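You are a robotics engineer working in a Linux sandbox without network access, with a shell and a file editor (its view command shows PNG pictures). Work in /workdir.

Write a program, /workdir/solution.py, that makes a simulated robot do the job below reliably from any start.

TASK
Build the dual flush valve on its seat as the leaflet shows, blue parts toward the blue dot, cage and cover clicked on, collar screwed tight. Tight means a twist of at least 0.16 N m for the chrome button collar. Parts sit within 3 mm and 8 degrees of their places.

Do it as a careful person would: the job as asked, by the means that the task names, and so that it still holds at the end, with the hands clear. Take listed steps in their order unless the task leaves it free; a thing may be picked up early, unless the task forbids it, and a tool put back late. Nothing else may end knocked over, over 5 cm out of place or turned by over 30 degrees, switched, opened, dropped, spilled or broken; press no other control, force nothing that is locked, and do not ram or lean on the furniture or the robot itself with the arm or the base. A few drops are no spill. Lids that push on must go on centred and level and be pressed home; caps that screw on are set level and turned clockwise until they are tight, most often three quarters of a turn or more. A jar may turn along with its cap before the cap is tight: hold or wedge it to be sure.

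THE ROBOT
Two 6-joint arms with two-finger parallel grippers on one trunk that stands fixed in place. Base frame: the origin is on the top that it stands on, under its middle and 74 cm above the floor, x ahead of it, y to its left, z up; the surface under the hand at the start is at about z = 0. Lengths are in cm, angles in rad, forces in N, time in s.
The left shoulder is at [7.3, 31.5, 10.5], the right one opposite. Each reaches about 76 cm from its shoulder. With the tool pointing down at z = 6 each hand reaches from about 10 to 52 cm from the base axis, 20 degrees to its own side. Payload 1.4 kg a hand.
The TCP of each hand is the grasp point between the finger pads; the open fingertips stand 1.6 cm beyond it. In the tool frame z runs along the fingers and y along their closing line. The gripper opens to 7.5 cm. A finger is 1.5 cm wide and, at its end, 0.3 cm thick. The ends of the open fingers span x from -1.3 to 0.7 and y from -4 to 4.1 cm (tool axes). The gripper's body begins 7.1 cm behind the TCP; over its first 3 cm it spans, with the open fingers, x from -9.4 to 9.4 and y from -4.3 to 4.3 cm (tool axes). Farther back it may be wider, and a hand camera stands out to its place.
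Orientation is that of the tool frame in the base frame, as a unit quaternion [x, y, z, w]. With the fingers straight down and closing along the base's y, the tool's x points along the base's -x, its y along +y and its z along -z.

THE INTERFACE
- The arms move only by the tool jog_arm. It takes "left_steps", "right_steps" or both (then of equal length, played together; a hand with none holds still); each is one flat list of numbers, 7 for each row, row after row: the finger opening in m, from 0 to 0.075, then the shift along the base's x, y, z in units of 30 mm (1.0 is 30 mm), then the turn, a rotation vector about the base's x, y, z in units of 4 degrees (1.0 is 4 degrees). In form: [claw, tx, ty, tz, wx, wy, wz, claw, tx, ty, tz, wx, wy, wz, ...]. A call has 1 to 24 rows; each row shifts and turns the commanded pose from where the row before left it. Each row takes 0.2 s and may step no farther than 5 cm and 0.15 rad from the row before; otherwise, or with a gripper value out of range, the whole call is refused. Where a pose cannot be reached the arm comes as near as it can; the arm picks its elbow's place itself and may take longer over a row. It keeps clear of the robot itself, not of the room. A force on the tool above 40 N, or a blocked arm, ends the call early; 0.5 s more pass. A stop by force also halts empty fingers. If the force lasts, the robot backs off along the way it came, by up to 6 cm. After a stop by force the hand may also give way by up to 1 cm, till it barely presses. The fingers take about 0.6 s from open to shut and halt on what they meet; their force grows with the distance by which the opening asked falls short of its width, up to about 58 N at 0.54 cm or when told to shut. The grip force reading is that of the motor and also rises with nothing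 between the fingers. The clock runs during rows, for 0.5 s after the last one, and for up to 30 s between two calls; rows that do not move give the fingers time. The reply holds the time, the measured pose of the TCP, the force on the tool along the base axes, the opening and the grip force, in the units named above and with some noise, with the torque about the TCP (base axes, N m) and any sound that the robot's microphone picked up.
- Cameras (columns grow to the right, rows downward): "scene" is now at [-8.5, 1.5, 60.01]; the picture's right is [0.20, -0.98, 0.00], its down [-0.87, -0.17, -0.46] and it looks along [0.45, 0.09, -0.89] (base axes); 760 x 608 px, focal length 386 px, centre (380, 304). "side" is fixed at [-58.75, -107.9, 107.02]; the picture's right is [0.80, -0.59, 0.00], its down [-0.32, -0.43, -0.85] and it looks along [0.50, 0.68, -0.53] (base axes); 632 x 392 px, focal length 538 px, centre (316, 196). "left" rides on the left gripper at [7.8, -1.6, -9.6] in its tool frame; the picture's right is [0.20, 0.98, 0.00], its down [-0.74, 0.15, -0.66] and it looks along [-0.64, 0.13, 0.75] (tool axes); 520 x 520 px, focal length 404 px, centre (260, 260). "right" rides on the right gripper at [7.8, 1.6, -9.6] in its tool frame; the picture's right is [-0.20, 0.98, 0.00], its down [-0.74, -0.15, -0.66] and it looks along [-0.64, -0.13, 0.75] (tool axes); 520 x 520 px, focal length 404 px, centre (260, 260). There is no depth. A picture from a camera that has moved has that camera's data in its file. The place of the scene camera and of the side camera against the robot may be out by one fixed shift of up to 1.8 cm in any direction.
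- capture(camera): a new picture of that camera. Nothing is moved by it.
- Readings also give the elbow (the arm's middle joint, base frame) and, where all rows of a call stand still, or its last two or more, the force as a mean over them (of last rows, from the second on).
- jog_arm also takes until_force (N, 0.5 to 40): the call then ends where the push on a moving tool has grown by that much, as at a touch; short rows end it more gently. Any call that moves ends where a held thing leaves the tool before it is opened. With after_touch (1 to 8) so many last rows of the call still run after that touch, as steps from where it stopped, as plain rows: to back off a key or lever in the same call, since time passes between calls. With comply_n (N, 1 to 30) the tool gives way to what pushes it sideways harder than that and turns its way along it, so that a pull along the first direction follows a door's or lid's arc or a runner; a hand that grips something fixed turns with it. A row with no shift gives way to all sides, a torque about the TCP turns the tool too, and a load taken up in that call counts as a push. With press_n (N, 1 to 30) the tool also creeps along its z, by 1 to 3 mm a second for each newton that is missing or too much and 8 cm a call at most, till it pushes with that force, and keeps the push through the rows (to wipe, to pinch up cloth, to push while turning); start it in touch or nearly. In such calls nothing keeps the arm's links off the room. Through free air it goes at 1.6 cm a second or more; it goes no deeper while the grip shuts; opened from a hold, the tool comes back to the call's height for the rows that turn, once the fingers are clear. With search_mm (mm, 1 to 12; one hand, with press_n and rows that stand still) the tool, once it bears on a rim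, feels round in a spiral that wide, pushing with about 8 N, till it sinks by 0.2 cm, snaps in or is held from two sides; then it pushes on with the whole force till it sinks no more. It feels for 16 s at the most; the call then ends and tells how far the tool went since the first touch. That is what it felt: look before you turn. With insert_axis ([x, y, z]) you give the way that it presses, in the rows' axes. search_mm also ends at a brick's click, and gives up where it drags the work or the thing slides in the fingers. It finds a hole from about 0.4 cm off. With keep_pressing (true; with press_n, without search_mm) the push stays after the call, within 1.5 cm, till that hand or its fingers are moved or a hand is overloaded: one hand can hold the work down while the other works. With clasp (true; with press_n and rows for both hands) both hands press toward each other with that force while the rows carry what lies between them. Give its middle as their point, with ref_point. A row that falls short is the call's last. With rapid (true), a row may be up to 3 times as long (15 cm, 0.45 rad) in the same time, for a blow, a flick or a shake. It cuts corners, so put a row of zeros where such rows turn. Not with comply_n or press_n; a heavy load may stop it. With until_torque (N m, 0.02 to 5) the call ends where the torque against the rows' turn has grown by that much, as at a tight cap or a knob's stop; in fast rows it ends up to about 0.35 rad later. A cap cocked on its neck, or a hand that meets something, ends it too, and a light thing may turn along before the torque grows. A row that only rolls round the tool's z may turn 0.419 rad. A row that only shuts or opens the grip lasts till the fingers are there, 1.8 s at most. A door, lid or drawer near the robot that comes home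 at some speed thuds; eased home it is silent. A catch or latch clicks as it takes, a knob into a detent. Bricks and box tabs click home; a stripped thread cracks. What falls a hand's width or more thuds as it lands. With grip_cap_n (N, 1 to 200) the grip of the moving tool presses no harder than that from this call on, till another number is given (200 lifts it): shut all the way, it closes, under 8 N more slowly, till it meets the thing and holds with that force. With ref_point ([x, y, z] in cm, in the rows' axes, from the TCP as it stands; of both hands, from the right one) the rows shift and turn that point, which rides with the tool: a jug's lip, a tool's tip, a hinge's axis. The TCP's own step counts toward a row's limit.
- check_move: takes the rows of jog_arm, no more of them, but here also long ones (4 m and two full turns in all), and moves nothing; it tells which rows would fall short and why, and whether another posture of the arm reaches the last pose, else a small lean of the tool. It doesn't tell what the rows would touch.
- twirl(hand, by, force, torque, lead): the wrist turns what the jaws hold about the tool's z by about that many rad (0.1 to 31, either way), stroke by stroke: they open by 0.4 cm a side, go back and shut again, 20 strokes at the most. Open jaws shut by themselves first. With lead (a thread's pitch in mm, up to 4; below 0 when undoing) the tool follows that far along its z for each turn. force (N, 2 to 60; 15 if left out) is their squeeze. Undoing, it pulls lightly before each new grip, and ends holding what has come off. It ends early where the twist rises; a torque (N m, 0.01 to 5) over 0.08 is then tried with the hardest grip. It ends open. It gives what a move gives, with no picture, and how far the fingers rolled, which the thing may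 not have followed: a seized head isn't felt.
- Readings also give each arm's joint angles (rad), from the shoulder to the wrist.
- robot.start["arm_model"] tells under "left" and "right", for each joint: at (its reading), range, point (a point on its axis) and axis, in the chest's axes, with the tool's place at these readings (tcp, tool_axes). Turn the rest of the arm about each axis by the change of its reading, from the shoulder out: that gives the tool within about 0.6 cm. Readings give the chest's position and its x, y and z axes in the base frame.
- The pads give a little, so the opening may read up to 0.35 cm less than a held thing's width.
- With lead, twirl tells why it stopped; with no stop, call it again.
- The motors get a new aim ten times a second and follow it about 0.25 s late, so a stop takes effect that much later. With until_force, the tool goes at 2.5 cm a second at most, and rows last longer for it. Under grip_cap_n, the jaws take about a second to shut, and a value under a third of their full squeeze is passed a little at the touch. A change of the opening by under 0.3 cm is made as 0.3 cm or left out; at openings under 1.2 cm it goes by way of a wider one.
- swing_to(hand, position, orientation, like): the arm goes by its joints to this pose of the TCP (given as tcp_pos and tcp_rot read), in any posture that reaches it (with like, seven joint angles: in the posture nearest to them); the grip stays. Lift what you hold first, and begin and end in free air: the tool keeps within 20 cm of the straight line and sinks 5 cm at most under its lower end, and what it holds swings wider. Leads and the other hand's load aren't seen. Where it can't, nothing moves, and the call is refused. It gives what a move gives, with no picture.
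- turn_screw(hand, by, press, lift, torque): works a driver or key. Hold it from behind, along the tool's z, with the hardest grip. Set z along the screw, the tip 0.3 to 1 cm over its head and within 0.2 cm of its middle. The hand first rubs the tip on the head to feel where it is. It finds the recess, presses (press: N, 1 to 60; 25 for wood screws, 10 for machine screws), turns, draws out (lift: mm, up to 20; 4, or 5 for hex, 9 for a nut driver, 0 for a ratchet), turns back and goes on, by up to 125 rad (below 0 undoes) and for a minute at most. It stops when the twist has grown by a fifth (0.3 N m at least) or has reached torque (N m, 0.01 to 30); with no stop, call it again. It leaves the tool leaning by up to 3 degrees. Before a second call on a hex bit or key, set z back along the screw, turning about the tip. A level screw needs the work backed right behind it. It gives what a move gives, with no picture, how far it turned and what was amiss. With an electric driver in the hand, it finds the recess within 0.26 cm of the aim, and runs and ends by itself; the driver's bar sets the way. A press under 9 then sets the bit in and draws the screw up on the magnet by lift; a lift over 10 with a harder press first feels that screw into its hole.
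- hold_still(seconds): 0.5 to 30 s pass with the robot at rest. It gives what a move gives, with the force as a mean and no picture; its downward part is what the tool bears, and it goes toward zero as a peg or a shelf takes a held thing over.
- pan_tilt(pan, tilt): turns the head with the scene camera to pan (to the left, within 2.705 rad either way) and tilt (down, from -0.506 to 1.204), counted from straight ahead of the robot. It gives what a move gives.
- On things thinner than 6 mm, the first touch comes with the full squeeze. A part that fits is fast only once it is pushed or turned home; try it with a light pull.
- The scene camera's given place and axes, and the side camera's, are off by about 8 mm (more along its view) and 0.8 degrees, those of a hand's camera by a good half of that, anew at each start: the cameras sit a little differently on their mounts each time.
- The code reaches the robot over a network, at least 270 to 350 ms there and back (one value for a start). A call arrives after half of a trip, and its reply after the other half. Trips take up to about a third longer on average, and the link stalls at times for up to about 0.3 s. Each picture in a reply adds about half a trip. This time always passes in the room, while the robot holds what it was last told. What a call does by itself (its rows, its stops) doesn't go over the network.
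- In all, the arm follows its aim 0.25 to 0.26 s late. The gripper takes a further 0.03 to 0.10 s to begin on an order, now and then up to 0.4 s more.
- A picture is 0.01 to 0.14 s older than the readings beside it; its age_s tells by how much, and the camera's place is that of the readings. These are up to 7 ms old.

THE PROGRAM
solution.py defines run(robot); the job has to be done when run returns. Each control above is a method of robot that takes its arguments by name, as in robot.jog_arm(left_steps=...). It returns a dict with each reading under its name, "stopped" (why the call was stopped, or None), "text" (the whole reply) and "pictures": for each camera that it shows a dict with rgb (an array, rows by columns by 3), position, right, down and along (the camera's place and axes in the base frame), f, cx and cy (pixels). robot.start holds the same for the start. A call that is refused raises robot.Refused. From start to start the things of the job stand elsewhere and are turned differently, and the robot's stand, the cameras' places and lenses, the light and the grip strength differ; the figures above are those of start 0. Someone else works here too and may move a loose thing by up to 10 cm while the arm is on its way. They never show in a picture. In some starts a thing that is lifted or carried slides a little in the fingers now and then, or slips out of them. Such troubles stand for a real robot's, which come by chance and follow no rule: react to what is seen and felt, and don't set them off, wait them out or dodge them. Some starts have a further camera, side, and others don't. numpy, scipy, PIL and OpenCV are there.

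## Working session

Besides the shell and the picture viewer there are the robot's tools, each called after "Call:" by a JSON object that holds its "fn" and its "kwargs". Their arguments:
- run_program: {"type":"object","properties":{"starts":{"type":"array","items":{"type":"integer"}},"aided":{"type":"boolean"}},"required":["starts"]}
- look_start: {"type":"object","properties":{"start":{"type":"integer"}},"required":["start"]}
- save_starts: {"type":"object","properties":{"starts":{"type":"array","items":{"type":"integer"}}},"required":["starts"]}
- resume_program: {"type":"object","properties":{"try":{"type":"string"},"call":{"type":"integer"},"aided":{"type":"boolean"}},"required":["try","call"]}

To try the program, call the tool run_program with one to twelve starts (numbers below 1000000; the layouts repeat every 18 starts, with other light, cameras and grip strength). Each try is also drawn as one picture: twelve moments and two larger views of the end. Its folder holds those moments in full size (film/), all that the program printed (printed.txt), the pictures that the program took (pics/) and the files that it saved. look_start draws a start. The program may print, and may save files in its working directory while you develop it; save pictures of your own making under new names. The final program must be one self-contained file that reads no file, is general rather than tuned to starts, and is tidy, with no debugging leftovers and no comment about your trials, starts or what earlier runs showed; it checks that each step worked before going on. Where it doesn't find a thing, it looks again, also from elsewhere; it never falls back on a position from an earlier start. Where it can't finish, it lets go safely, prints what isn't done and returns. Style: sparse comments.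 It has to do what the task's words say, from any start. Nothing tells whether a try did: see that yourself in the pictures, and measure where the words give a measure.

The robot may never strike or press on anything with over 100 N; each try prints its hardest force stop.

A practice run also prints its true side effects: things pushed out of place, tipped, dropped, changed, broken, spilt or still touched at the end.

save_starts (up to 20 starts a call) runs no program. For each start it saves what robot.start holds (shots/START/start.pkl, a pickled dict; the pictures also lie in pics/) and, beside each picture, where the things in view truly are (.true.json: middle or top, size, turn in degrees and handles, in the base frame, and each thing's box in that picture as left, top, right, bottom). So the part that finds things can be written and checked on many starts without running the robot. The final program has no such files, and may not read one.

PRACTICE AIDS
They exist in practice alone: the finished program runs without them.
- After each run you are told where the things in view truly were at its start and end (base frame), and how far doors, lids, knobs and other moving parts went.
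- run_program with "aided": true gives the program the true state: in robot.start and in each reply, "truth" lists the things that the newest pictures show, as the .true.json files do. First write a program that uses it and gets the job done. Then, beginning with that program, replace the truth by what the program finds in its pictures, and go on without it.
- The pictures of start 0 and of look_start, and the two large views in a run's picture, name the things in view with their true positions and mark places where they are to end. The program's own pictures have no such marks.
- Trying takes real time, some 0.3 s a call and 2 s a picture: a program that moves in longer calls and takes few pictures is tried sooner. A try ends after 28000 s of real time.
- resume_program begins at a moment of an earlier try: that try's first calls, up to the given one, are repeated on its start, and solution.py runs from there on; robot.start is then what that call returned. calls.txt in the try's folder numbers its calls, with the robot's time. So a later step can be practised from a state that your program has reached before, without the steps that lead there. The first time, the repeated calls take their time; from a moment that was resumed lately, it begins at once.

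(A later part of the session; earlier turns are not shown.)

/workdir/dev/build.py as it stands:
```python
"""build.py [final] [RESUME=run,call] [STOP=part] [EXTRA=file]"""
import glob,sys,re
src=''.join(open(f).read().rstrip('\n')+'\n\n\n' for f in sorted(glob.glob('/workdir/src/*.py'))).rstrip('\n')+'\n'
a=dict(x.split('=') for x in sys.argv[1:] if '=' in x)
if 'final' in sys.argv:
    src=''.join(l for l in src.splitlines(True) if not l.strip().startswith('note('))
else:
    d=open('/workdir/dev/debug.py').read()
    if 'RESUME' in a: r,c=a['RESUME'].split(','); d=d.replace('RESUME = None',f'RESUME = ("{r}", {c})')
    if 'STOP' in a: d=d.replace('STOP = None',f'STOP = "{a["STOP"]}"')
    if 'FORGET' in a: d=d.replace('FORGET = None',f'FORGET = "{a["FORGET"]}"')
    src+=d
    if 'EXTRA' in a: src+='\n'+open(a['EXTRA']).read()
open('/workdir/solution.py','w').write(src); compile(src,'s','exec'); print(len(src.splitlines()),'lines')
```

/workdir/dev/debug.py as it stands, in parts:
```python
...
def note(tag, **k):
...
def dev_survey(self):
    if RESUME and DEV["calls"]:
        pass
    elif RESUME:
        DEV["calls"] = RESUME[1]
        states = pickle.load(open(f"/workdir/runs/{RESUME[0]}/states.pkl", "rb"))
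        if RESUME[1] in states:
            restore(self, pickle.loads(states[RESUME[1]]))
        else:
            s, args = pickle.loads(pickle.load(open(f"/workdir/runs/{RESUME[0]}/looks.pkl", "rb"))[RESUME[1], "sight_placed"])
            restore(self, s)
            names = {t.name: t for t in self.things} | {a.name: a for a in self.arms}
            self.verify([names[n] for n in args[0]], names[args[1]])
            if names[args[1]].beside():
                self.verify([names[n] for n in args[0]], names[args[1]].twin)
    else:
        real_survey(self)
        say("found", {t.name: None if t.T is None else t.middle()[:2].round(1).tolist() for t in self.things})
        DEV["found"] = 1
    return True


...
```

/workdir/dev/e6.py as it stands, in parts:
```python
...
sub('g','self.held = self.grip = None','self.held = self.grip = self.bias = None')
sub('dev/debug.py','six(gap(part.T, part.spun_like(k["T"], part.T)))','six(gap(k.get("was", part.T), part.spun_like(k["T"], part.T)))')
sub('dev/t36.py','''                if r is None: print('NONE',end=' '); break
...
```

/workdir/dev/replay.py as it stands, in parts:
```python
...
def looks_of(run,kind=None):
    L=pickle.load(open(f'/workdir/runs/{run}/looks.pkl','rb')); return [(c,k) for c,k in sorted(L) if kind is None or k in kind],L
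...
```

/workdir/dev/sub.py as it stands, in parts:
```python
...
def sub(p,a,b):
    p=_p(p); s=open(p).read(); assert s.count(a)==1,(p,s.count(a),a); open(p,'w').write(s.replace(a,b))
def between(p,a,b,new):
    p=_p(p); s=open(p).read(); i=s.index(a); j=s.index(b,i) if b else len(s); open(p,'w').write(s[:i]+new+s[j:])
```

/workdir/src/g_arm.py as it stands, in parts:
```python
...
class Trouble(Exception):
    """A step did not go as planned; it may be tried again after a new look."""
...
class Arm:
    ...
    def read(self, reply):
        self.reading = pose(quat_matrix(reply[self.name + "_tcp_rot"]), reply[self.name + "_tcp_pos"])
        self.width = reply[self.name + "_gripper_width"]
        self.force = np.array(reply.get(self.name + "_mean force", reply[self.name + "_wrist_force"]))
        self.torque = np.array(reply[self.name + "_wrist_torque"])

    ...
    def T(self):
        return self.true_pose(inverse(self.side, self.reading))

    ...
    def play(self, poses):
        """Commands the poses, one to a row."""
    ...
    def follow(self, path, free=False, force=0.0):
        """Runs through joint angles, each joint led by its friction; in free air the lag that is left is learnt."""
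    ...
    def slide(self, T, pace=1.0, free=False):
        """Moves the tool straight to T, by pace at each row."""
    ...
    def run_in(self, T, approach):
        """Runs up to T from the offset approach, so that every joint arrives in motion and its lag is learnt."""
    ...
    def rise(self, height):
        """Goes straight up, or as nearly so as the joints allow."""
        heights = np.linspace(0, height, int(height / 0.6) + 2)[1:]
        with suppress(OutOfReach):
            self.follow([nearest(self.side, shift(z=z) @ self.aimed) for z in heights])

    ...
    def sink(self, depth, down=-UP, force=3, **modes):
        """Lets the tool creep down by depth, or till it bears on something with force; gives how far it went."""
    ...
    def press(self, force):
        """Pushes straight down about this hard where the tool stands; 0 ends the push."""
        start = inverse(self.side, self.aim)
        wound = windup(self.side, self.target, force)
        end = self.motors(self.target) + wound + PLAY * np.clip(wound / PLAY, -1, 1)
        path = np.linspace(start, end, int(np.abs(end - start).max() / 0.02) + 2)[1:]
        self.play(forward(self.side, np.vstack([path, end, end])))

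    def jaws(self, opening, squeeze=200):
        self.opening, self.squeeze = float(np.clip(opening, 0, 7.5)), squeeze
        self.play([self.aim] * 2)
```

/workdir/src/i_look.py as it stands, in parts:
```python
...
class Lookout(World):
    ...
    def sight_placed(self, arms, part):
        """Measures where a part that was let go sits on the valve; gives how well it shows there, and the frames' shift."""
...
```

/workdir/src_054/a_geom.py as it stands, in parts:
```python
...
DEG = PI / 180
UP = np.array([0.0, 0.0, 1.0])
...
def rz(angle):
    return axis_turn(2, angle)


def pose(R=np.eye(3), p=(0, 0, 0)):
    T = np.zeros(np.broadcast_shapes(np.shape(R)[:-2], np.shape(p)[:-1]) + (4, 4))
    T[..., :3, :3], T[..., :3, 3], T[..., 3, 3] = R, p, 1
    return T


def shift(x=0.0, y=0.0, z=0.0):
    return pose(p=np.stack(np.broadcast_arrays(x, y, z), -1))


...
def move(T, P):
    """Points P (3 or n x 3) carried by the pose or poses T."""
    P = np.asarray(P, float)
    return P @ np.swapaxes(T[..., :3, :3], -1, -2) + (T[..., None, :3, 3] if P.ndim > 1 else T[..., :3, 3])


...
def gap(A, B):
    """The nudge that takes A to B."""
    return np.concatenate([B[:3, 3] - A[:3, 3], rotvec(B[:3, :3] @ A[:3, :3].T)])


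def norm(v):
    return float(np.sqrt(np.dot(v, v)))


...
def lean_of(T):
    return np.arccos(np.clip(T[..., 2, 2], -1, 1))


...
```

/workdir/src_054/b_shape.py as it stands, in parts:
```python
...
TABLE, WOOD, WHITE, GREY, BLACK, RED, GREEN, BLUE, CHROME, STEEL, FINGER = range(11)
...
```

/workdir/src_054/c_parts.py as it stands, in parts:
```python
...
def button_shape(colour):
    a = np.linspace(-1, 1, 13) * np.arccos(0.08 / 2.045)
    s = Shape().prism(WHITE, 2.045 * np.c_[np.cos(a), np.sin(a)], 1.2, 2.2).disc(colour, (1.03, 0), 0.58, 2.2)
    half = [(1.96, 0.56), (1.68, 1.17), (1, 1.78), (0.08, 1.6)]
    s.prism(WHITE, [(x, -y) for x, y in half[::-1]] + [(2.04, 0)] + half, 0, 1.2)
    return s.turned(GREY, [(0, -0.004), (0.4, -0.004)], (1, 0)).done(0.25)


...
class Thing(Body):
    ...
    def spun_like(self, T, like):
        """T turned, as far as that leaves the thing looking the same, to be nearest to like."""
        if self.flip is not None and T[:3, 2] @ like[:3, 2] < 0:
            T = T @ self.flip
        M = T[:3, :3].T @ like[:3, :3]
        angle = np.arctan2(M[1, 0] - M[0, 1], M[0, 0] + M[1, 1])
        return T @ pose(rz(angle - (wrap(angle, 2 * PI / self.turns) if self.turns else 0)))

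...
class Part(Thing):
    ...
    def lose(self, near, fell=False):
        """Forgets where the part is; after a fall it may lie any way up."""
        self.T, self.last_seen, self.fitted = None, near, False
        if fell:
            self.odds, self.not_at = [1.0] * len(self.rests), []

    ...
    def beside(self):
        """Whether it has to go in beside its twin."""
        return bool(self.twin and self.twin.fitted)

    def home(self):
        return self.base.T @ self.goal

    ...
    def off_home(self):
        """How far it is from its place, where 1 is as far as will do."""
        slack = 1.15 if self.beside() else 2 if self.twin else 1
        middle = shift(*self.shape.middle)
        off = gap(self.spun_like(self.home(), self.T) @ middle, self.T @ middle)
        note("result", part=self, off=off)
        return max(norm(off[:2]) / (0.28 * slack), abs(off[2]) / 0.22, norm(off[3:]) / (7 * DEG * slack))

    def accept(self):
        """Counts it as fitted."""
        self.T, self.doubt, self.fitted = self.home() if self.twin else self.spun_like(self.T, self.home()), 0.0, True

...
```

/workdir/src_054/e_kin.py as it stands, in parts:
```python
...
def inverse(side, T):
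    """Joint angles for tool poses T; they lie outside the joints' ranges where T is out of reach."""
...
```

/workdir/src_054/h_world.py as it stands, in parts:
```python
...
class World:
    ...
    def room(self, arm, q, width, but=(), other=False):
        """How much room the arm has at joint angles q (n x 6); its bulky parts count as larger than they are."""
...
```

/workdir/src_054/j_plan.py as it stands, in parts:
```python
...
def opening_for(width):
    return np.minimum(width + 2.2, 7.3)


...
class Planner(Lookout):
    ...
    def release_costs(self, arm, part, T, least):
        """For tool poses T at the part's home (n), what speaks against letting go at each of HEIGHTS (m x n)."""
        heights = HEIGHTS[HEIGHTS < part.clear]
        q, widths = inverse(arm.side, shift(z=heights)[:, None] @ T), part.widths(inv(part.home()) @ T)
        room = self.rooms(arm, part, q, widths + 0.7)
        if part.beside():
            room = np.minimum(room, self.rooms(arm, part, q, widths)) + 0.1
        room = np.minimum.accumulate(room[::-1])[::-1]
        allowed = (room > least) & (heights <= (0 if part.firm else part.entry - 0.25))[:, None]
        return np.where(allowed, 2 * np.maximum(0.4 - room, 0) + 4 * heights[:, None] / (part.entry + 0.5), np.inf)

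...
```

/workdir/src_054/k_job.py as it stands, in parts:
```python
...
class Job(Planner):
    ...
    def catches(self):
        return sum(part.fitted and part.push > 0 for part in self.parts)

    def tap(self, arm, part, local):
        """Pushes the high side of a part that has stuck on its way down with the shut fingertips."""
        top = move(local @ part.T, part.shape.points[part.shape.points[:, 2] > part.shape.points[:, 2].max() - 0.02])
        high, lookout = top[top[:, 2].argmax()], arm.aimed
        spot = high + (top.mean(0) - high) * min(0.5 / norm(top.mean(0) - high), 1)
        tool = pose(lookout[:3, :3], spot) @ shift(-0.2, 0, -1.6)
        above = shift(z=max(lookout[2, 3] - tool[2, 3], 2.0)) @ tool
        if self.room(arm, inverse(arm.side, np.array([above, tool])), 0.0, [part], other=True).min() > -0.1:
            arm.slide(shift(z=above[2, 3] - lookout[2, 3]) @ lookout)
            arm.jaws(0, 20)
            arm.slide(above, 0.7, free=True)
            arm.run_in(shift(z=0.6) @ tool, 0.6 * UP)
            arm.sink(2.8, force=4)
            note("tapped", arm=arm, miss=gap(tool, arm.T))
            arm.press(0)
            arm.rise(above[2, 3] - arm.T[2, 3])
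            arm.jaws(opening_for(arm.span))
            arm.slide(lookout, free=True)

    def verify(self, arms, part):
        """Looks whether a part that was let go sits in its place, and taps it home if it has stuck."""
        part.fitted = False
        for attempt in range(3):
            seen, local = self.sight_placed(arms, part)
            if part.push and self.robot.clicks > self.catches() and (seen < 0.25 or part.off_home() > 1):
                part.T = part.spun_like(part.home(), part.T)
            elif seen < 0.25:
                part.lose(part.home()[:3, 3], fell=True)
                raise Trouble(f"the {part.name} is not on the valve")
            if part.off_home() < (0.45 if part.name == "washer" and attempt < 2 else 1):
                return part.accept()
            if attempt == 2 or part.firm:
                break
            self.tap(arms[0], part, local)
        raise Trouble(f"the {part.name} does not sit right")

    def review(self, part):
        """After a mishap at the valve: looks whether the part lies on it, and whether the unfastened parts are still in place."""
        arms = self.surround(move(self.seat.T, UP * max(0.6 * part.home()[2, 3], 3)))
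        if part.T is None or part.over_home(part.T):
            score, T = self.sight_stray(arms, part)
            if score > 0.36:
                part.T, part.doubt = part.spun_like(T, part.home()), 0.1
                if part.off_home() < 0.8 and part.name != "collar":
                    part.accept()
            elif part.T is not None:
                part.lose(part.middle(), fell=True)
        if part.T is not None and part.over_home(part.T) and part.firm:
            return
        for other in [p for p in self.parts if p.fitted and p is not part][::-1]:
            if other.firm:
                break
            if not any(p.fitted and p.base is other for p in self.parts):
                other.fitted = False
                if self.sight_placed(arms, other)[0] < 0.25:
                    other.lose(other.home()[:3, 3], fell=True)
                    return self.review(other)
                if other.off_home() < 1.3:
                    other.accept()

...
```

```bash
cd /workdir; cat dev/replay.py; cat dev/t39.py; cat dev/sub.py; cat dev/sv.py; grep -h -A3 "result green button" runs/05[0-4]_*/log.txt runs/060_*/log.txt | grep result | awk '{print $3, $(NF-2), $(NF-1), $NF}' | tr '\n' ';' | cut -c1-6000
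```

```text
"""Offline: restore a job state and serve stored pictures."""
exec(open('/workdir/dev/lib.py').read())
from PIL import Image
def load_pic(path):
    d=json.load(open(path[:-4]+'.json')); d['rgb']=np.array(Image.open(path).convert('RGB')); return d
class Fake:
    class Refused(Exception): pass
    def __init__(s,run): s.run=run; s.start=pickle.load(open(f'/workdir/runs/{run}/start.pkl','rb')); s.queue=[]
    def capture(s,camera):
        f=s.queue.pop(0); assert camera in f,(f,camera); return {'pictures':{camera:load_pic(f)},'text':''}
def restored(run,call=None):
    st=pickle.load(open(f'/workdir/runs/{run}/states.pkl','rb')); s=pickle.loads(st[call or max(st)])
    r=Fake(run); job=Job(r); names={t.name:t for t in job.things}
    for t in job.things: vars(t).update(s['things'][t.name])
    for a,d in zip(job.arms,s['arms']): vars(a).update(d); a.held=names.get(d['held'])
    job.head_error=s['head_error']; return job,r
def pic_of(run,call):
    caps=[int(l.split()[0]) for l in open(f'/workdir/runs/{run}/calls.txt') if 'capture' in l]
    fs=sorted((f for f in glob.glob(f'/workdir/runs/{run}/pics/*.png') if not os.path.basename(f).startswith('000_')),key=lambda f:int(os.path.basename(f).split('_')[0]))
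    return fs[len(fs)-len(caps)+caps.index(call)]
def looks_of(run,kind=None):
    L=pickle.load(open(f'/workdir/runs/{run}/looks.pkl','rb')); return [(c,k) for c,k in sorted(L) if kind is None or k in kind],L
_jobs={}
def at_look(run,key,L):
    s,args=pickle.loads(L[key])
    if run not in _jobs: r=Fake(run); _jobs[run]=Job(r),r
    job,r=_jobs[run]; names={t.name:t for t in job.things}|{a.name:a for a in job.arms}
    for t in job.things: vars(t).update(s['things'][t.name])
    for a,d in zip(job.arms,s['arms']):
        vars(a).update(d); a.held=names.get(d['held'])
        if d.get('bias') is not None: a.biases=[d['bias']]
    job.head_error=s['head_error']
    args=[[names.get(y) for y in x] if isinstance(x,list) else names.get(x,x) if isinstance(x,str) else x for x in args]
    r.queue=[]
    for c in (key[0]+1,key[0]+2):
        try: r.queue.append(pic_of(run,c))
        except ValueError: break
    return job,args
def views_at(run,job,calls):
    """Views of these capture calls, with the arms where the jogs left them."""
    jogs=pickle.load(open(f'/workdir/runs/{run}/jogs.pkl','rb')); r=_jobs[run][1]; r.pan_tilt=lambda **k:{'text':''}
    for c in calls:
        last=[j for j in jogs if j[0]<c][-1]
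        for a in job.arms: a.read(last[2])
        f=pic_of(run,c); r.queue=[f]
        yield c,(job.head_view(0) if 'scene' in f else job.hand_view([a for a in job.arms if a.name in f][0]))
import glob,re,sys
for f in sorted(sum((glob.glob(f'/workdir/runs/{p}*/log.txt') for p in sys.argv[1:]),[])):
    L=open(f).read().split('\n'); on=False; out=[]
    for i,l in enumerate(L):
        if '===== green button' in l: on=True
        if on and 'sunk' in l:
            m=re.search(r"'height': (?:np.float64\()?([-\d.]+)\)?, 'release': ([-\d.]+), 'askew': (?:np.float64\()?([-\d.]+)\)?\}\s+F \[(.*?)\]",l)
            if not m: continue
            nxt=next((x for x in L[i+1:i+8] if 'result green' in x or 'hover' in x or 'TROUBLE' in x),'')
            out.append(f"h{m[1]} r{m[2]} a{m[3]} F[{' '.join(m[4].split())}] -> "+(nxt.split('button')[-1] if 'result' in nxt else 'retry'))
    if out: print(f.split('/')[3], ' | '.join(out))
import glob
def _p(p): return glob.glob(f'/workdir/src/{p}_*.py')[0] if len(p)==1 else '/workdir/'+p
def sub(p,a,b):
    p=_p(p); s=open(p).read(); assert s.count(a)==1,(p,s.count(a),a); open(p,'w').write(s.replace(a,b))
def between(p,a,b,new):
    p=_p(p); s=open(p).read(); i=s.index(a); j=s.index(b,i) if b else len(s); open(p,'w').write(s[:i]+new+s[j:])
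exec(open('/workdir/dev/replay.py').read())
run=sys.argv[1]
ims=[cv2.imread(pic_of(run,int(c)))[:520,:760] for c in sys.argv[2:]]
ims=[cv2.copyMakeBorder(i,0,520-i.shape[0],0,760-i.shape[1],0) for i in ims]
if len(ims)%2: ims.append(0*ims[0])
cv2.imwrite('/workdir/v/a.jpg',np.vstack([np.hstack(ims[k:k+2]) for k in range(0,len(ims),2)]))
green -3.0 -0.3 -0.3deg];blue -1.1 1.4 -2.6deg];green -3.0 -1.7 -0.5deg];blue 1.3 -0.5 -1.9deg];green -12.6 -22.3 4.0deg];green -12.1 -22.2 4.0deg];green -12.4 -22.3 4.3deg];green -11.9 -21.4 5.0deg];blue -7.7 0.1 3.4deg];green -0.5 -0.6 -2.0deg];blue 2.2 0.1 1.0deg];green -2.0 -0.6 -5.4deg];blue 1.0 -0.3 -4.4deg];green -1.6 -0.4 -5.1deg];blue -0.0 -0.2 -3.4deg];green -2.4 -0.1 -0.3deg];blue 4.0 -0.8 -0.3deg];green -1.5 -0.1 1.2deg];blue 0.9 0.1 -0.1deg];green 0.6 0.7 -5.0deg];blue 2.1 0.9 -4.4deg];green -1.6 2.1 3.7deg];blue 4.1 -0.3 4.5deg];green -3.8 -3.5 -0.8deg];blue 0.6 0.4 -4.2deg];green -3.4 2.4 1.7deg];blue 1.6 1.1 1.9deg];green -1.1 1.7 3.1deg];blue 3.6 -2.2 3.0deg];green -4.3 -3.3 0.9deg];blue 0.1 0.4 -5.4deg];green -2.4 0.1 -0.7deg];blue 3.4 -0.8 -1.8deg];green -1.1 -0.1 -1.8deg];blue 2.1 0.9 -1.6deg];green -0.9 0.6 0.5deg];blue 2.0 -0.2 -0.3deg];green -2.4 1.5 0.5deg];blue 0.9 -2.1 1.0deg];green -4.8 -3.9 -2.8deg];blue 1.2 -0.4 -6.2deg];green -2.8 5.1 4.7deg];blue 2.1 -2.5 8.3deg];green -0.9 0.3 0.8deg];blue 2.5 -0.4 0.1deg];green -4.1 1.1 -3.7deg];blue 0.4 0.7 -3.3deg];green 0.5 -0.4 0.5deg];blue 5.0 0.5 -4.6deg];green 0.3 -0.5 -0.9deg];blue 2.6 1.5 1.4deg];green -2.0 3.8 3.3deg];blue -0.7 0.6 1.3deg];green -2.8 -0.2 -3.4deg];blue 1.4 2.2 -6.2deg];green -0.4 -1.6 1.8deg];blue 2.5 -3.0 7.7deg];green -3.9 0.3 -1.0deg];blue -0.2 0.4 -2.9deg];green -4.2 -3.4 -4.0deg];blue 0.5 0.2 -5.0deg];green -2.1 1.1 -0.5deg];blue -0.4 -0.3 -0.5deg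];green -0.4 2.0 -1.9deg];blue 2.3 1.9 -1.5deg];green 0.8 1.5 2.4deg];blue 0.1 -0.2 -3.1deg];green -3.9 2.8 -1.4deg];blue 0.3 -0.0 -1.8deg];green -1.8 0.9 1.5deg];blue 2.1 -1.0 0.9deg];green -2.9 -4.7 -7.3deg];green -1.0 1.9 -6.8deg];blue 1.8 -0.7 -7.0deg];green -0.2 0.2 -1.3deg];blue 1.0 -6.7 -0.4deg];green -1.0 1.3 3.8deg];blue 0.2 -0.1 2.4deg];green -4.6 1.3 -1.3deg];blue 0.6 -0.1 -4.1deg];green -0.5 -0.0 2.6deg];blue 2.2 -0.6 2.3deg];green -0.7 1.0 -0.1deg];blue 3.6 -0.8 -1.6deg];green -1.4 -0.6 1.2deg];blue 3.6 -0.4 -2.8deg];green -19.5 -23.6 -3.4deg];green -5.4 -2.4 -1.6deg];blue -0.9 1.0 -7.7deg];green -3.3 0.3 -1.1deg];blue 0.9 -0.6 -5.3deg];green -2.3 -2.5 1.1deg];blue 3.6 -0.5 -1.2deg];green -4.4 2.3 -0.5deg];blue 2.7 -1.6 -1.3deg];green -3.8 -0.3 -0.7deg];blue 0.1 0.6 -2.5deg];green -0.9 0.2 1.5deg];blue 1.9 -0.9 -0.5deg];green -2.2 -1.2 0.8deg];blue 2.0 4.9 0.2deg];green -2.2 -2.3 -4.1deg];blue 1.3 1.1 -2.4deg];green -2.4 1.5 1.3deg];blue 2.3 -0.5 -0.5deg];green -4.6 -0.1 0.3deg];blue 0.9 1.2 0.4deg];green -1.9 0.2 0.6deg];blue 1.6 0.2 -5.6deg];green -2.0 -2.7 -6.2deg];blue 1.5 0.4 -4.3deg];green -0.1 0.9 -4.8deg];blue 2.4 1.7 -1.5deg];green -3.8 -0.4 1.5deg];blue -1.7 -0.0 -4.5deg];green -2.6 -1.8 -4.5deg];blue 1.3 -0.3 -4.4deg];
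```

```bash
cd /workdir; python3 dev/sv.py 054_start86 524 528 533 544
```

```text
(no output)
```

View /workdir/v/a.jpg

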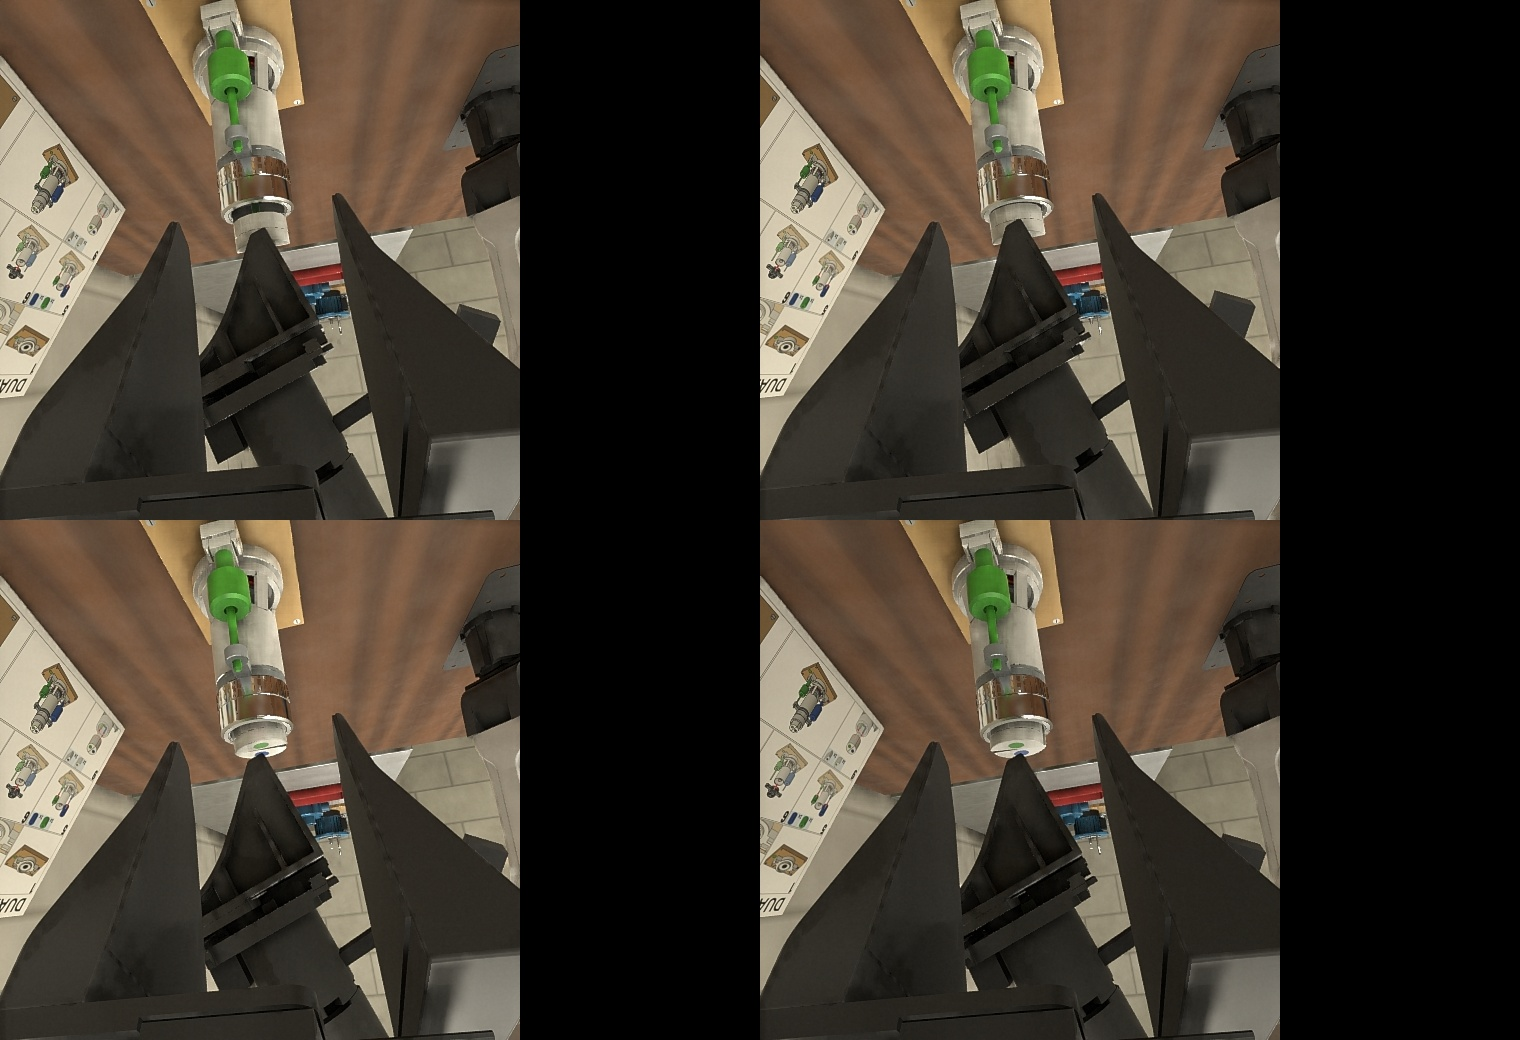

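```bash
cd /workdir; cat > dev/t58.py <<'E'
import glob,re,sys,pickle,numpy as np
rows=[]
for f in sorted(sum((glob.glob(f'/workdir/runs/{p}*/log.txt') for p in sys.argv[1:]),[])):
    L=open(f).read().split('\n'); res={}
    for l in L:
        m=re.match(r"\[(\d+)\]\s+result (\w+) button \[(.*)mm (.*)deg\]",l)
        if m: res[m[2]]=(int(m[1]),np.array(m[3].split(),float),np.array(m[4].split(),float))
    if len(res)==2:
        rows.append((max(np.linalg.norm(r[2]) for r in res.values()),f.split('/')[3],res))
for w,n,res in sorted(rows,key=lambda r:-r[0])[:int(__import__('os').environ.get('N',14))]:
    print('%.1f'%w,n,*[f"{k}@{v[0]} {v[1]} {v[2]}" for k,v in res.items()])
print(len(rows),np.percentile([r[0] for r in rows],[10,50,75,90,100]).round(1))
E
python3 dev/t58.py 050 052 053 054 060; grep -n "def lean_of" -A4 src/a_geom.py; sed -n 1,115p src/a_geom.py
```

```text
7.8 054_start94 blue@627 [ 0.4 -0.3  0.5] [-0.9  1.  -7.7] green@625 [-0.4  0.6 -0.2] [-5.4 -2.4 -1.6]
7.5 052_start69 blue@527 [ 0.5 -1.2  1. ] [2.7 3.1 4.5] green@514 [ 1.8 -0.1  0.2] [-2.8  5.1  4.7]
7.3 054_start86 blue@546 [ 0.1 -0.8  0.3] [ 1.8 -0.7 -7. ] green@544 [-0.1 -0.8  0.3] [-1.   1.9 -6.8]
7.1 060_start5082 blue@548 [-0.2 -0.2  0.2] [ 1.5  0.4 -4.3] green@546 [-1.9 -0.3 -0. ] [-2.  -2.7 -6.2]
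6.8 052_start73 blue@550 [ 0.  -2.3  0.5] [ 5.   0.5 -4.6] green@548 [-0.5 -1.7  0.1] [ 0.5 -0.4  0.5]
6.8 052_start68 blue@504 [0.3 0.2 0.1] [ 1.2 -0.4 -6.2] green@502 [-0.8  0.7  0. ] [-4.8 -3.9 -2.8]
6.8 054_start87 blue@541 [-0.7 -1.3  0.5] [ 1.  -6.7 -0.4] green@539 [-0.3 -0.2 -0. ] [-0.2  0.2 -1.3]
6.7 053_start76 blue@524 [ 0.4 -1.1  0.6] [ 1.4  2.2 -6.2] green@522 [ 0.5 -0.2  0. ] [-2.8 -0.2 -3.4]
6.7 053_start80 blue@648 [-0.4 -0.5  0.5] [ 0.5  0.2 -5. ] green@646 [-1.9 -0.1  0.4] [-4.2 -3.4 -4. ]
6.1 050_start59 blue@595 [-1.1  1.4  1.2] [ 4.1 -0.3  4.5] green@593 [-0.2  0.8  0. ] [-1.6  2.1  3.7]
5.8 060_start5066 blue@561 [ 0.  -0.8 -0. ] [ 1.6  0.2 -5.6] green@559 [-0.1 -0.3  0.1] [-1.9  0.2  0.6]
5.8 050_start53 blue@529 [-0.4 -1.   0.5] [ 1.  -0.3 -4.4] green@527 [-0.2 -1.1  0.1] [-2.  -0.6 -5.4]
5.6 052_start72 blue@555 [-0.5 -0.5  0. ] [ 0.4  0.7 -3.3] green@553 [0.3 0.2 0.1] [-4.1  1.1 -3.7]
5.5 060_start5094 blue@518 [-0.3 -0.9  0.2] [ 1.3 -0.3 -4.4] green@516 [-1.9 -0.6 -0.1] [-2.6 -1.8 -4.5]
54 [2.5 4.7 5.5 6.8 7.8]
102:def lean_of(T):
103-    return np.arccos(np.clip(T[..., 2, 2], -1, 1))
104-
105-
106-def turn_onto(a, b):
"""Builds the dual flush valve with two arms, guided by 3D models fitted to the pictures. Lengths in cm."""
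from collections import namedtuple
from contextlib import suppress
from copy import copy
from functools import lru_cache

import cv2
import numpy as np
from scipy.optimize import least_squares
from scipy.spatial import ConvexHull

cv2.setNumThreads(1)
PI = np.pi
DEG = PI / 180
UP = np.array([0.0, 0.0, 1.0])


# ---------------------------------------------------------------- geometry

def rot(w):
    return cv2.Rodrigues(np.asarray(w, float))[0]


def rotvec(R):
    v = np.array([R[2, 1] - R[1, 2], R[0, 2] - R[2, 0], R[1, 0] - R[0, 1]]) / 2
    s, c = norm(v), (R[0, 0] + R[1, 1] + R[2, 2] - 1) / 2
    if s > 1e-6:
        return v * (np.arctan2(s, c) / s)
    return v if c > 0 else cv2.Rodrigues(np.ascontiguousarray(R))[0].ravel()


def axis_turn(i, angle):
    R = np.zeros(np.shape(angle) + (3, 3))
    j, k = (i + 1) % 3, (i + 2) % 3
    R[..., i, i] = 1
    R[..., j, j] = R[..., k, k] = np.cos(angle)
    R[..., k, j] = np.sin(angle)
    R[..., j, k] = -R[..., k, j]
    return R


def rx(angle):
    return axis_turn(0, angle)


def ry(angle):
    return axis_turn(1, angle)


def rz(angle):
    return axis_turn(2, angle)


def pose(R=np.eye(3), p=(0, 0, 0)):
    T = np.zeros(np.broadcast_shapes(np.shape(R)[:-2], np.shape(p)[:-1]) + (4, 4))
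    T[..., :3, :3], T[..., :3, 3], T[..., 3, 3] = R, p, 1
    return T


def shift(x=0.0, y=0.0, z=0.0):
    return pose(p=np.stack(np.broadcast_arrays(x, y, z), -1))


def inv(T):
    R = np.swapaxes(T[..., :3, :3], -1, -2)
    return pose(R, -(R @ T[..., :3, 3:])[..., 0])


def move(T, P):
    """Points P (3 or n x 3) carried by the pose or poses T."""
    P = np.asarray(P, float)
    return P @ np.swapaxes(T[..., :3, :3], -1, -2) + (T[..., None, :3, 3] if P.ndim > 1 else T[..., :3, 3])


def nudge(T, d):
    """T shifted by d[:3] and turned about its own origin by d[3:], in base axes."""
    return pose(rot(d[3:]) @ T[:3, :3], T[:3, 3] + d[:3])


def gap(A, B):
    """The nudge that takes A to B."""
    return np.concatenate([B[:3, 3] - A[:3, 3], rotvec(B[:3, :3] @ A[:3, :3].T)])


def norm(v):
    return float(np.sqrt(np.dot(v, v)))


def unit(v):
    v = np.asarray(v, float)
    return v / (np.linalg.norm(v, axis=-1, keepdims=True) + 1e-12)


def wrap(a, period=2 * PI):
    return (a + period / 2) % period - period / 2


def yaw_of(T):
    return np.arctan2(T[..., 1, 0], T[..., 0, 0])


def lean_of(T):
    return np.arccos(np.clip(T[..., 2, 2], -1, 1))


def turn_onto(a, b):
    v = np.cross(a, b)
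    return rot(unit(v) * np.arctan2(norm(v), np.dot(a, b)))


def quat_matrix(q):
    q = unit(q) * (1 if q[3] >= 0 else -1)
    return rot(unit(q[:3]) * 2 * np.arctan2(norm(q[:3]), q[3]))
```

```bash
cd /workdir; cp -r src src_060; cat > dev/e17.py <<'E'
from sub import *
between('k','    def tap(self','    def review(self','''    def tap(self, arm, part, local):
        """Pushes the high side of a stuck part with the fingertips, or turns a button straight on its rod under them."""
        top = move(local @ part.T, part.shape.points[part.shape.points[:, 2] > part.shape.points[:, 2].max() - 0.02])
        high, lookout = top[top[:, 2].argmax()], arm.aimed
        spot, twist, opening = high + (top.mean(0) - high) * min(0.5 / norm(top.mean(0) - high), 1), 0.0, 0.0
        if part.twin and lean_of(part.T) < 9 * DEG:
            spot, twist, opening = top.mean(0), gap(part.home(), part.T)[5], 0.8
        tool = pose(lookout[:3, :3], spot) @ shift(0.3 * np.sign(lookout[2, 0]) if opening else -0.2, 0, -1.6)
        above = shift(z=max(lookout[2, 3] - tool[2, 3], 2.0)) @ tool
        if self.room(arm, inverse(arm.side, np.array([above, tool])), opening, [part], other=True).min() > -0.1:
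            arm.slide(shift(z=above[2, 3] - lookout[2, 3]) @ lookout)
            arm.jaws(opening, 20)
            arm.slide(above, 0.7, free=True)
            for _ in range(4):
                arm.run_in(shift(z=0.5) @ tool, 0.6 * UP)
                note("above", arm=arm, miss=gap(tool, arm.T), R=lookout[2, :3].round(2))
                if norm(gap(arm.aimed, arm.T)[:3]) < 0.1:
                    break
            arm.sink(2.8, force=4)
            note("tapped", arm=arm, miss=gap(tool, arm.T), twist=round(twist / DEG, 1))
            arm.follow(inverse(arm.side, arm.aimed @ pose(rz(np.linspace(0, twist, 5)[1:]))), force=4)
            note("turned", arm=arm, miss=gap(tool, arm.T))
            arm.press(0)
            arm.rise(above[2, 3] - arm.T[2, 3])
            arm.jaws(opening_for(arm.span))
            arm.slide(lookout, free=True)

    def verify(self, arms, part):
        """Looks whether a part that was let go sits in its place, and taps it home if not; tells whether it was tapped."""
        part.fitted = False
        for attempt in range(3):
            seen, local = self.sight_placed(arms, part)
            if part.push and self.robot.clicks > self.catches() and (seen < 0.25 or part.off_home() > 1):
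                part.T = part.spun_like(part.home(), part.T)
            elif seen < 0.25:
                part.lose(part.home()[:3, 3], fell=True)
                raise Trouble(f"the {part.name} is not on the valve")
            if part.off_home() < (1 if attempt == 2 else 0.45 if part.name == "washer" else 0.6 if part.beside() else 1):
                part.accept()
                return attempt > 0
            if attempt == 2 or part.firm:
                break
            self.tap(arms[0], part, local)
        raise Trouble(f"the {part.name} does not sit right")

''')
sub('k','''        if part.beside():
            self.verify([arm] + watchers, part.twin)
''','''        for button in [part.twin, part] * 2 * part.beside():
            if not self.verify([arm] + watchers, button):
                break
''')
sub('dev/debug.py','''            if names[args[1]].beside():
                self.verify([names[n] for n in args[0]], names[args[1]].twin)
''','''            part = names[args[1]]
            for button in [part.twin, part] * 2 * part.beside():
                if not self.verify([names[n] for n in args[0]], button):
                    break
''')
E
cd dev; python3 e17.py; cd ..; grep -n "def tool_pose" -A8 src/*.py; python3 - <<'E'
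exec(open('/workdir/dev/replay.py').read())
for r in '054_start94 052_start69 054_start86 060_start5082 052_start73 052_start68 054_start87 053_start76 053_start80'.split():
    ks,L=looks_of(r,['sight_placed']); print(r,[(k[0],pickle.loads(L[k])[1]) for k in ks[-3:]])
b=button_shape(BLUE); print(b.points[b.points[:,2]>b.points[:,2].max()-0.02].mean(0))
E
```

```text
src/e_kin.py:70:def tool_pose(point, heading, tilt):
src/e_kin.py-71-    """The tool at point with level jaws, its fingers leaning by tilt from straight down toward heading."""
src/e_kin.py-72-    return pose(rz(heading) @ ry(-np.asarray(tilt)) @ DOWN, point)
src/e_kin.py-73-
src/e_kin.py-74-
src/e_kin.py-75-def beads(a, b, radius, n):
src/e_kin.py-76-    """Balls (x, y, z, radius) in a row from a to b."""
src/e_kin.py-77-    at = np.linspace(0, 1, n)[:, None]
src/e_kin.py-78-    centres = np.asarray(a, float)[..., None, :] * (1 - at) + np.asarray(b, float)[..., None, :] * atTraceback (most recent call last):
  File "<stdin>", line 1, in <module>
  File "<string>", line 2, in <module>
  File "<string>", line 5, in <module>
ModuleNotFoundError: No module named 'mont'
```

```bash
cd /workdir; cat > dev/e18.py <<'E'
from sub import *
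sub('k','''shift(0.3 * np.sign(lookout[2, 0]) if opening else -0.2, 0, -1.6)''','''shift(np.clip(4 * lookout[2, 0], -0.35, 0.35) - 0.2, 0, -1.6)''')
E
cd dev; python3 e18.py; cat > t59.py <<'E'
exec(open('/workdir/dev/replay.py').read())
for r in '054_start94 052_start69 054_start86 060_start5082 052_start73 052_start68 054_start87 053_start76 053_start80'.split():
    ks,L=looks_of(r,['sight_placed']); print(r,[(k[0],pickle.loads(L[k])[1]) for k in ks[-3:]])
b=button_shape(BLUE); print(b.points[b.points[:,2]>b.points[:,2].max()-0.02].mean(0))
E
python3 t59.py; cd ..; python3 dev/build.py RESUME=054_start86,531
```

```text
054_start94 [(612, [['left', 'right'], 'green button']), (623, [['left', 'right'], 'green button']), (625, [['left', 'right'], 'blue button'])]
052_start69 [(512, [['left', 'right'], 'green button']), (514, [['left', 'right'], 'blue button']), (525, [['left', 'right'], 'blue button'])]
054_start86 [(531, [['left', 'right'], 'green button']), (542, [['left', 'right'], 'green button']), (544, [['left', 'right'], 'blue button'])]
060_start5082 [(492, [['left', 'right'], 'blue button']), (544, [['left', 'right'], 'green button']), (546, [['left', 'right'], 'blue button'])]
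052_start73 [(513, [['right', 'left'], 'blue button']), (546, [['right', 'left'], 'green button']), (548, [['right', 'left'], 'blue button'])]
052_start68 [(457, [['left', 'right'], 'blue button']), (500, [['left', 'right'], 'green button']), (502, [['left', 'right'], 'blue button'])]
054_start87 [(482, [['left', 'right'], 'blue button']), (537, [['left', 'right'], 'green button']), (539, [['left', 'right'], 'blue button'])]
053_start76 [(479, [['left', 'right'], 'blue button']), (520, [['left', 'right'], 'green button']), (522, [['left', 'right'], 'blue button'])]
053_start80 [(606, [['right', 'left'], 'blue button']), (644, [['left', 'right'], 'green button']), (646, [['left', 'right'], 'blue button'])]
[0.88 0.   2.2 ]
2838 lines
```

```bash
cd /workdir/dev; python3 - <<'E'
from sub import *
sub('k','spot, twist, opening = top.mean(0), gap','spot, twist, opening = move(local @ part.T, (1, 0, 2.2)), gap')
E
cd ..; python3 dev/build.py RESUME=054_start86,531
```

```text
2838 lines
```

Call:
{"fn": "resume_program", "kwargs": {"try": "runs/054_start86", "call": 531}}

```text
start 86: the program ran to its end; ended at 1455 s after 52 calls; force stops 0; side effects: none; picture: runs/061_start86/film.png
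truly, at the start (base frame, cm): red valve washer middle [33.4, -2.6, 0.5], turned 0.0 degrees; grey lift tube middle [41.4, 39.6, 3.9], turned -12.0 degrees; blue float middle [19.1, 17.8, 2.1], turned 89.0 degrees; green float middle [45.1, -18.9, 1.3], turned 133.0 degrees; blue push rod middle [27.3, -9.6, 2.5], turned -90.0 degrees; blue dotted button middle [23.0, 7.8, 1.1], turned -130.0 degrees; green push rod middle [27.3, -13.8, 2.5], turned -90.0 degrees; green dotted button middle [15.5, -2.7, 1.1], turned -163.0 degrees; valve cage middle [16.2, -15.3, 3.1], turned 174.0 degrees; grey valve cover middle [26.2, 32.5, 1.2], turned 91.0 degrees; chrome button collar middle [38.0, -10.6, 1.7], turned -32.0 degrees; valve leaflet middle [63.0, 14.6, 13.3], turned -102.0 degrees
truly, at the end (base frame, cm): red valve washer middle [33.3, 11.8, 2.9], turned 16.0 degrees; grey lift tube middle [33.3, 11.9, 6.7], turned -57.0 degrees; blue float middle [33.3, 16.8, 7.5], turned 39.0 degrees; green float middle [33.3, 6.8, 6.7], turned -156.0 degrees; blue push rod middle [33.3, 12.8, 14.0], turned -58.0 degrees; blue dotted button middle [33.3, 12.8, 15.8], turned 90.0 degrees; green push rod middle [33.3, 10.8, 14.0], turned -53.0 degrees; green dotted button middle [33.1, 10.7, 15.8], turned -92.0 degrees; valve cage middle [33.3, 11.8, 7.6], turned -90.0 degrees; grey valve cover middle [33.3, 11.8, 12.4], turned 90.0 degrees; chrome button collar middle [33.3, 11.8, 13.8], turned -21.0 degrees
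The valve is built.
```

```bash
cd /workdir; cut -c1-200 runs/061_start86/log.txt
```

```text
[533] placed green button own 0.61/53 0.48/30 base 0.76/157 0.53/52
[533]   result green button [-2.1 0.1 0.4mm -2.5 -4.9 -7.8deg]
[537]   above {'R': array([-0.38, -0.02, -0.93])} [-3.0 -0.1 4.1mm -0.4 0.1 -0.2deg] F [ 1.8 -0.3  0.8] M [-0.04  0.03 -0.03] w 0.97
[538]   above {'R': array([-0.38, -0.02, -0.93])} [-1.0 -1.0 5.5mm 0.0 -0.0 -0.2deg] F [ 0.5 -0.1  1.8] M [ 0.    0.05 -0.04] w 0.97
[539]   above {'R': array([-0.38, -0.02, -0.93])} [-1.2 0.2 5.0mm -0.1 0.0 -0.0deg] F [ 1.8 -0.8  0.9] M [ 0.03  0.08 -0.06] w 0.97
[540]   above {'R': array([-0.38, -0.02, -0.93])} [-1.1 0.5 4.5mm -0.0 -0.0 -0.4deg] F [ 1.8 -0.6  0.9] M [-0.02  0.04 -0.03] w 0.97
[541]   sink {'rows': 9, 'gone': 0.38} [1.1 -0.7 -3.8mm -1.0 -1.5 0.1deg] F [ 1.64 -1.1   4.39] M [-0.04  0.08 -0.01] w 0.97
[541]   tapped {'twist': np.float64(-7.8)} [-0.1 -0.2 1.0mm -1.0 -1.5 -0.3deg] F [ 1.64 -1.1   4.39] M [-0.04  0.08 -0.01] w 0.97
[542]   turned {} [-0.5 3.0 0.4mm -3.8 -1.4 6.9deg] F [ 0.7 -1.   5.1] M [ 0.01 -0.02 -0.01] w 0.97
[548] placed green button own 0.60/61 0.45/28 base 0.77/160 0.56/53
[548]   result green button [-1.6 0.2 0.4mm -4.7 -4.7 -2.4deg]
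[552]   above {'R': array([-0.38, -0.02, -0.93])} [-1.5 1.7 4.1mm 0.1 0.3 -0.2deg] F [ 1.9 -1.3  1.8] M [-0.02  0.06 -0.02] w 0.76
[553]   above {'R': array([-0.38, -0.02, -0.93])} [-0.2 1.0 5.7mm 0.0 0.1 -0.0deg] F [1.5 0.  1.6] M [ 0.    0.04 -0.05] w 0.76
[554]   above {'R': array([-0.38, -0.02, -0.93])} [-0.9 -0.8 4.2mm 0.2 0.1 0.2deg] F [ 1.8 -0.4  1.3] M [ 0.    0.07 -0.05] w 0.76
[555]   above {'R': array([-0.38, -0.02, -0.93])} [0.0 0.1 4.6mm 0.1 0.1 -0.1deg] F [ 1.9 -1.5  1.7] M [0.   0.05 0.  ] w 0.76
[556]   sink {'rows': 9, 'gone': 0.37} [1.1 -1.1 -3.7mm -1.0 -1.4 0.1deg] F [ 2.32 -1.32  4.85] M [ 0.02  0.08 -0.03] w 0.76
[556]   tapped {'twist': np.float64(-2.4)} [1.1 -1.0 1.1mm -0.8 -1.2 -0.0deg] F [ 2.32 -1.32  4.85] M [ 0.02  0.08 -0.03] w 0.76
[557]   turned {} [0.2 2.3 0.8mm -1.8 -1.3 2.1deg] F [ 1.4 -1.4  4.4] M [ 0.05  0.02 -0.03] w 0.76
[563] placed green button own 0.60/57 0.47/28 base 0.76/161 0.53/53
[563]   result green button [-1.5 0.1 0.3mm -4.1 -3.6 -1.9deg]
[565] placed blue button own 0.66/62 0.68/33 base 0.77/161 0.53/53
[565]   result blue button [-0.4 -0.3 0.4mm -0.1 -0.0 -4.8deg]
[569]   above {'R': array([-0.38, -0.02, -0.93])} [-0.2 0.3 5.1mm 0.1 0.3 0.1deg] F [1.6 0.5 1.3] M [ 0.02  0.03 -0.03] w 0.89
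[570]   sink {'rows': 9, 'gone': 0.43} [-0.2 -1.7 -4.3mm -0.7 -1.3 -0.2deg] F [ 1.93 -0.94  4.55] M [ 0.01  0.1  -0.03] w 0.92
[570]   tapped {'twist': np.float64(-4.8)} [-0.5 -1.4 0.9mm -0.6 -0.9 -0.1deg] F [ 1.93 -0.94  4.55] M [ 0.01  0.1  -0.03] w 0.92
[571]   turned {} [-2.7 2.1 0.8mm -2.5 -0.7 3.9deg] F [ 0.  -0.9  5.5] M [ 0.04  0.01 -0.02] w 0.89
[577] placed blue button own 0.64/70 0.65/32 base 0.77/159 0.53/53
[577]   result blue button [-0.3 -0.3 0.4mm 0.9 -0.5 -1.4deg]
[579] placed green button own 0.62/59 0.52/28 base 0.76/159 0.52/53
[579]   result green button [-1.2 -0.0 0.2mm -2.9 -3.1 -1.2deg]
[583] end 775s
```

```bash
cd /workdir/dev; cat > e19.py <<'E'
from sub import *
sub('k','''            spot, twist, opening = move(local @ part.T, (1, 0, 2.2)), gap(part.home(), part.T)[5], 0.8
''','''            spot = move(local @ part.T, (1, np.clip(7 * part.T[2, 1], -0.7, 0.7), 2.2))
            twist, opening = gap(part.home(), part.T)[5], 0.8
''')
sub('k','''            arm.follow(inverse(arm.side, arm.aimed @ pose(rz(np.linspace(0, twist, 5)[1:]))), force=4)
''','''            arm.play(arm.aim @ pose(rz(twist * np.array([0.4, 0.8, 1.15, 1.15]))))
            arm.target = arm.q
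''')
sub('k','0.6 if part.beside()','0.66 if part.beside()')
E
python3 e19.py; cd ..; python3 dev/build.py RESUME=054_start86,531
```

```text
2840 lines
```

Call:
{"fn": "resume_program", "kwargs": {"try": "runs/054_start86", "call": 531}}

```text
start 86: the program ran to its end; ended at 1635 s after 149 calls; force stops 0; side effects: none; picture: runs/062_start86/film.png
truly, at the start (base frame, cm): red valve washer middle [33.4, -2.6, 0.5], turned 0.0 degrees; grey lift tube middle [41.4, 39.6, 3.9], turned -12.0 degrees; blue float middle [19.1, 17.8, 2.1], turned 89.0 degrees; green float middle [45.1, -18.9, 1.3], turned 133.0 degrees; blue push rod middle [27.3, -9.6, 2.5], turned -90.0 degrees; blue dotted button middle [23.0, 7.8, 1.1], turned -130.0 degrees; green push rod middle [27.3, -13.8, 2.5], turned -90.0 degrees; green dotted button middle [15.5, -2.7, 1.1], turned -163.0 degrees; valve cage middle [16.2, -15.3, 3.1], turned 174.0 degrees; grey valve cover middle [26.2, 32.5, 1.2], turned 91.0 degrees; chrome button collar middle [38.0, -10.6, 1.7], turned -32.0 degrees; valve leaflet middle [63.0, 14.6, 13.3], turned -102.0 degrees
truly, at the end (base frame, cm): red valve washer middle [33.3, 11.8, 2.9], turned 16.0 degrees; grey lift tube middle [33.3, 11.9, 6.7], turned -57.0 degrees; blue float middle [33.3, 16.8, 7.5], turned 39.0 degrees; green float middle [33.3, 6.8, 6.7], turned -156.0 degrees; blue dotted button middle [33.1, 12.9, 15.8], turned 94.0 degrees; green dotted button middle [33.4, 10.9, 15.8], turned -86.0 degrees; valve cage middle [33.3, 11.8, 7.6], turned -90.0 degrees; grey valve cover middle [33.3, 11.8, 12.4], turned 90.0 degrees; chrome button collar middle [33.3, 11.8, 13.8], turned -21.0 degrees
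Trying again: the blue button does not sit right
The valve is built.
```

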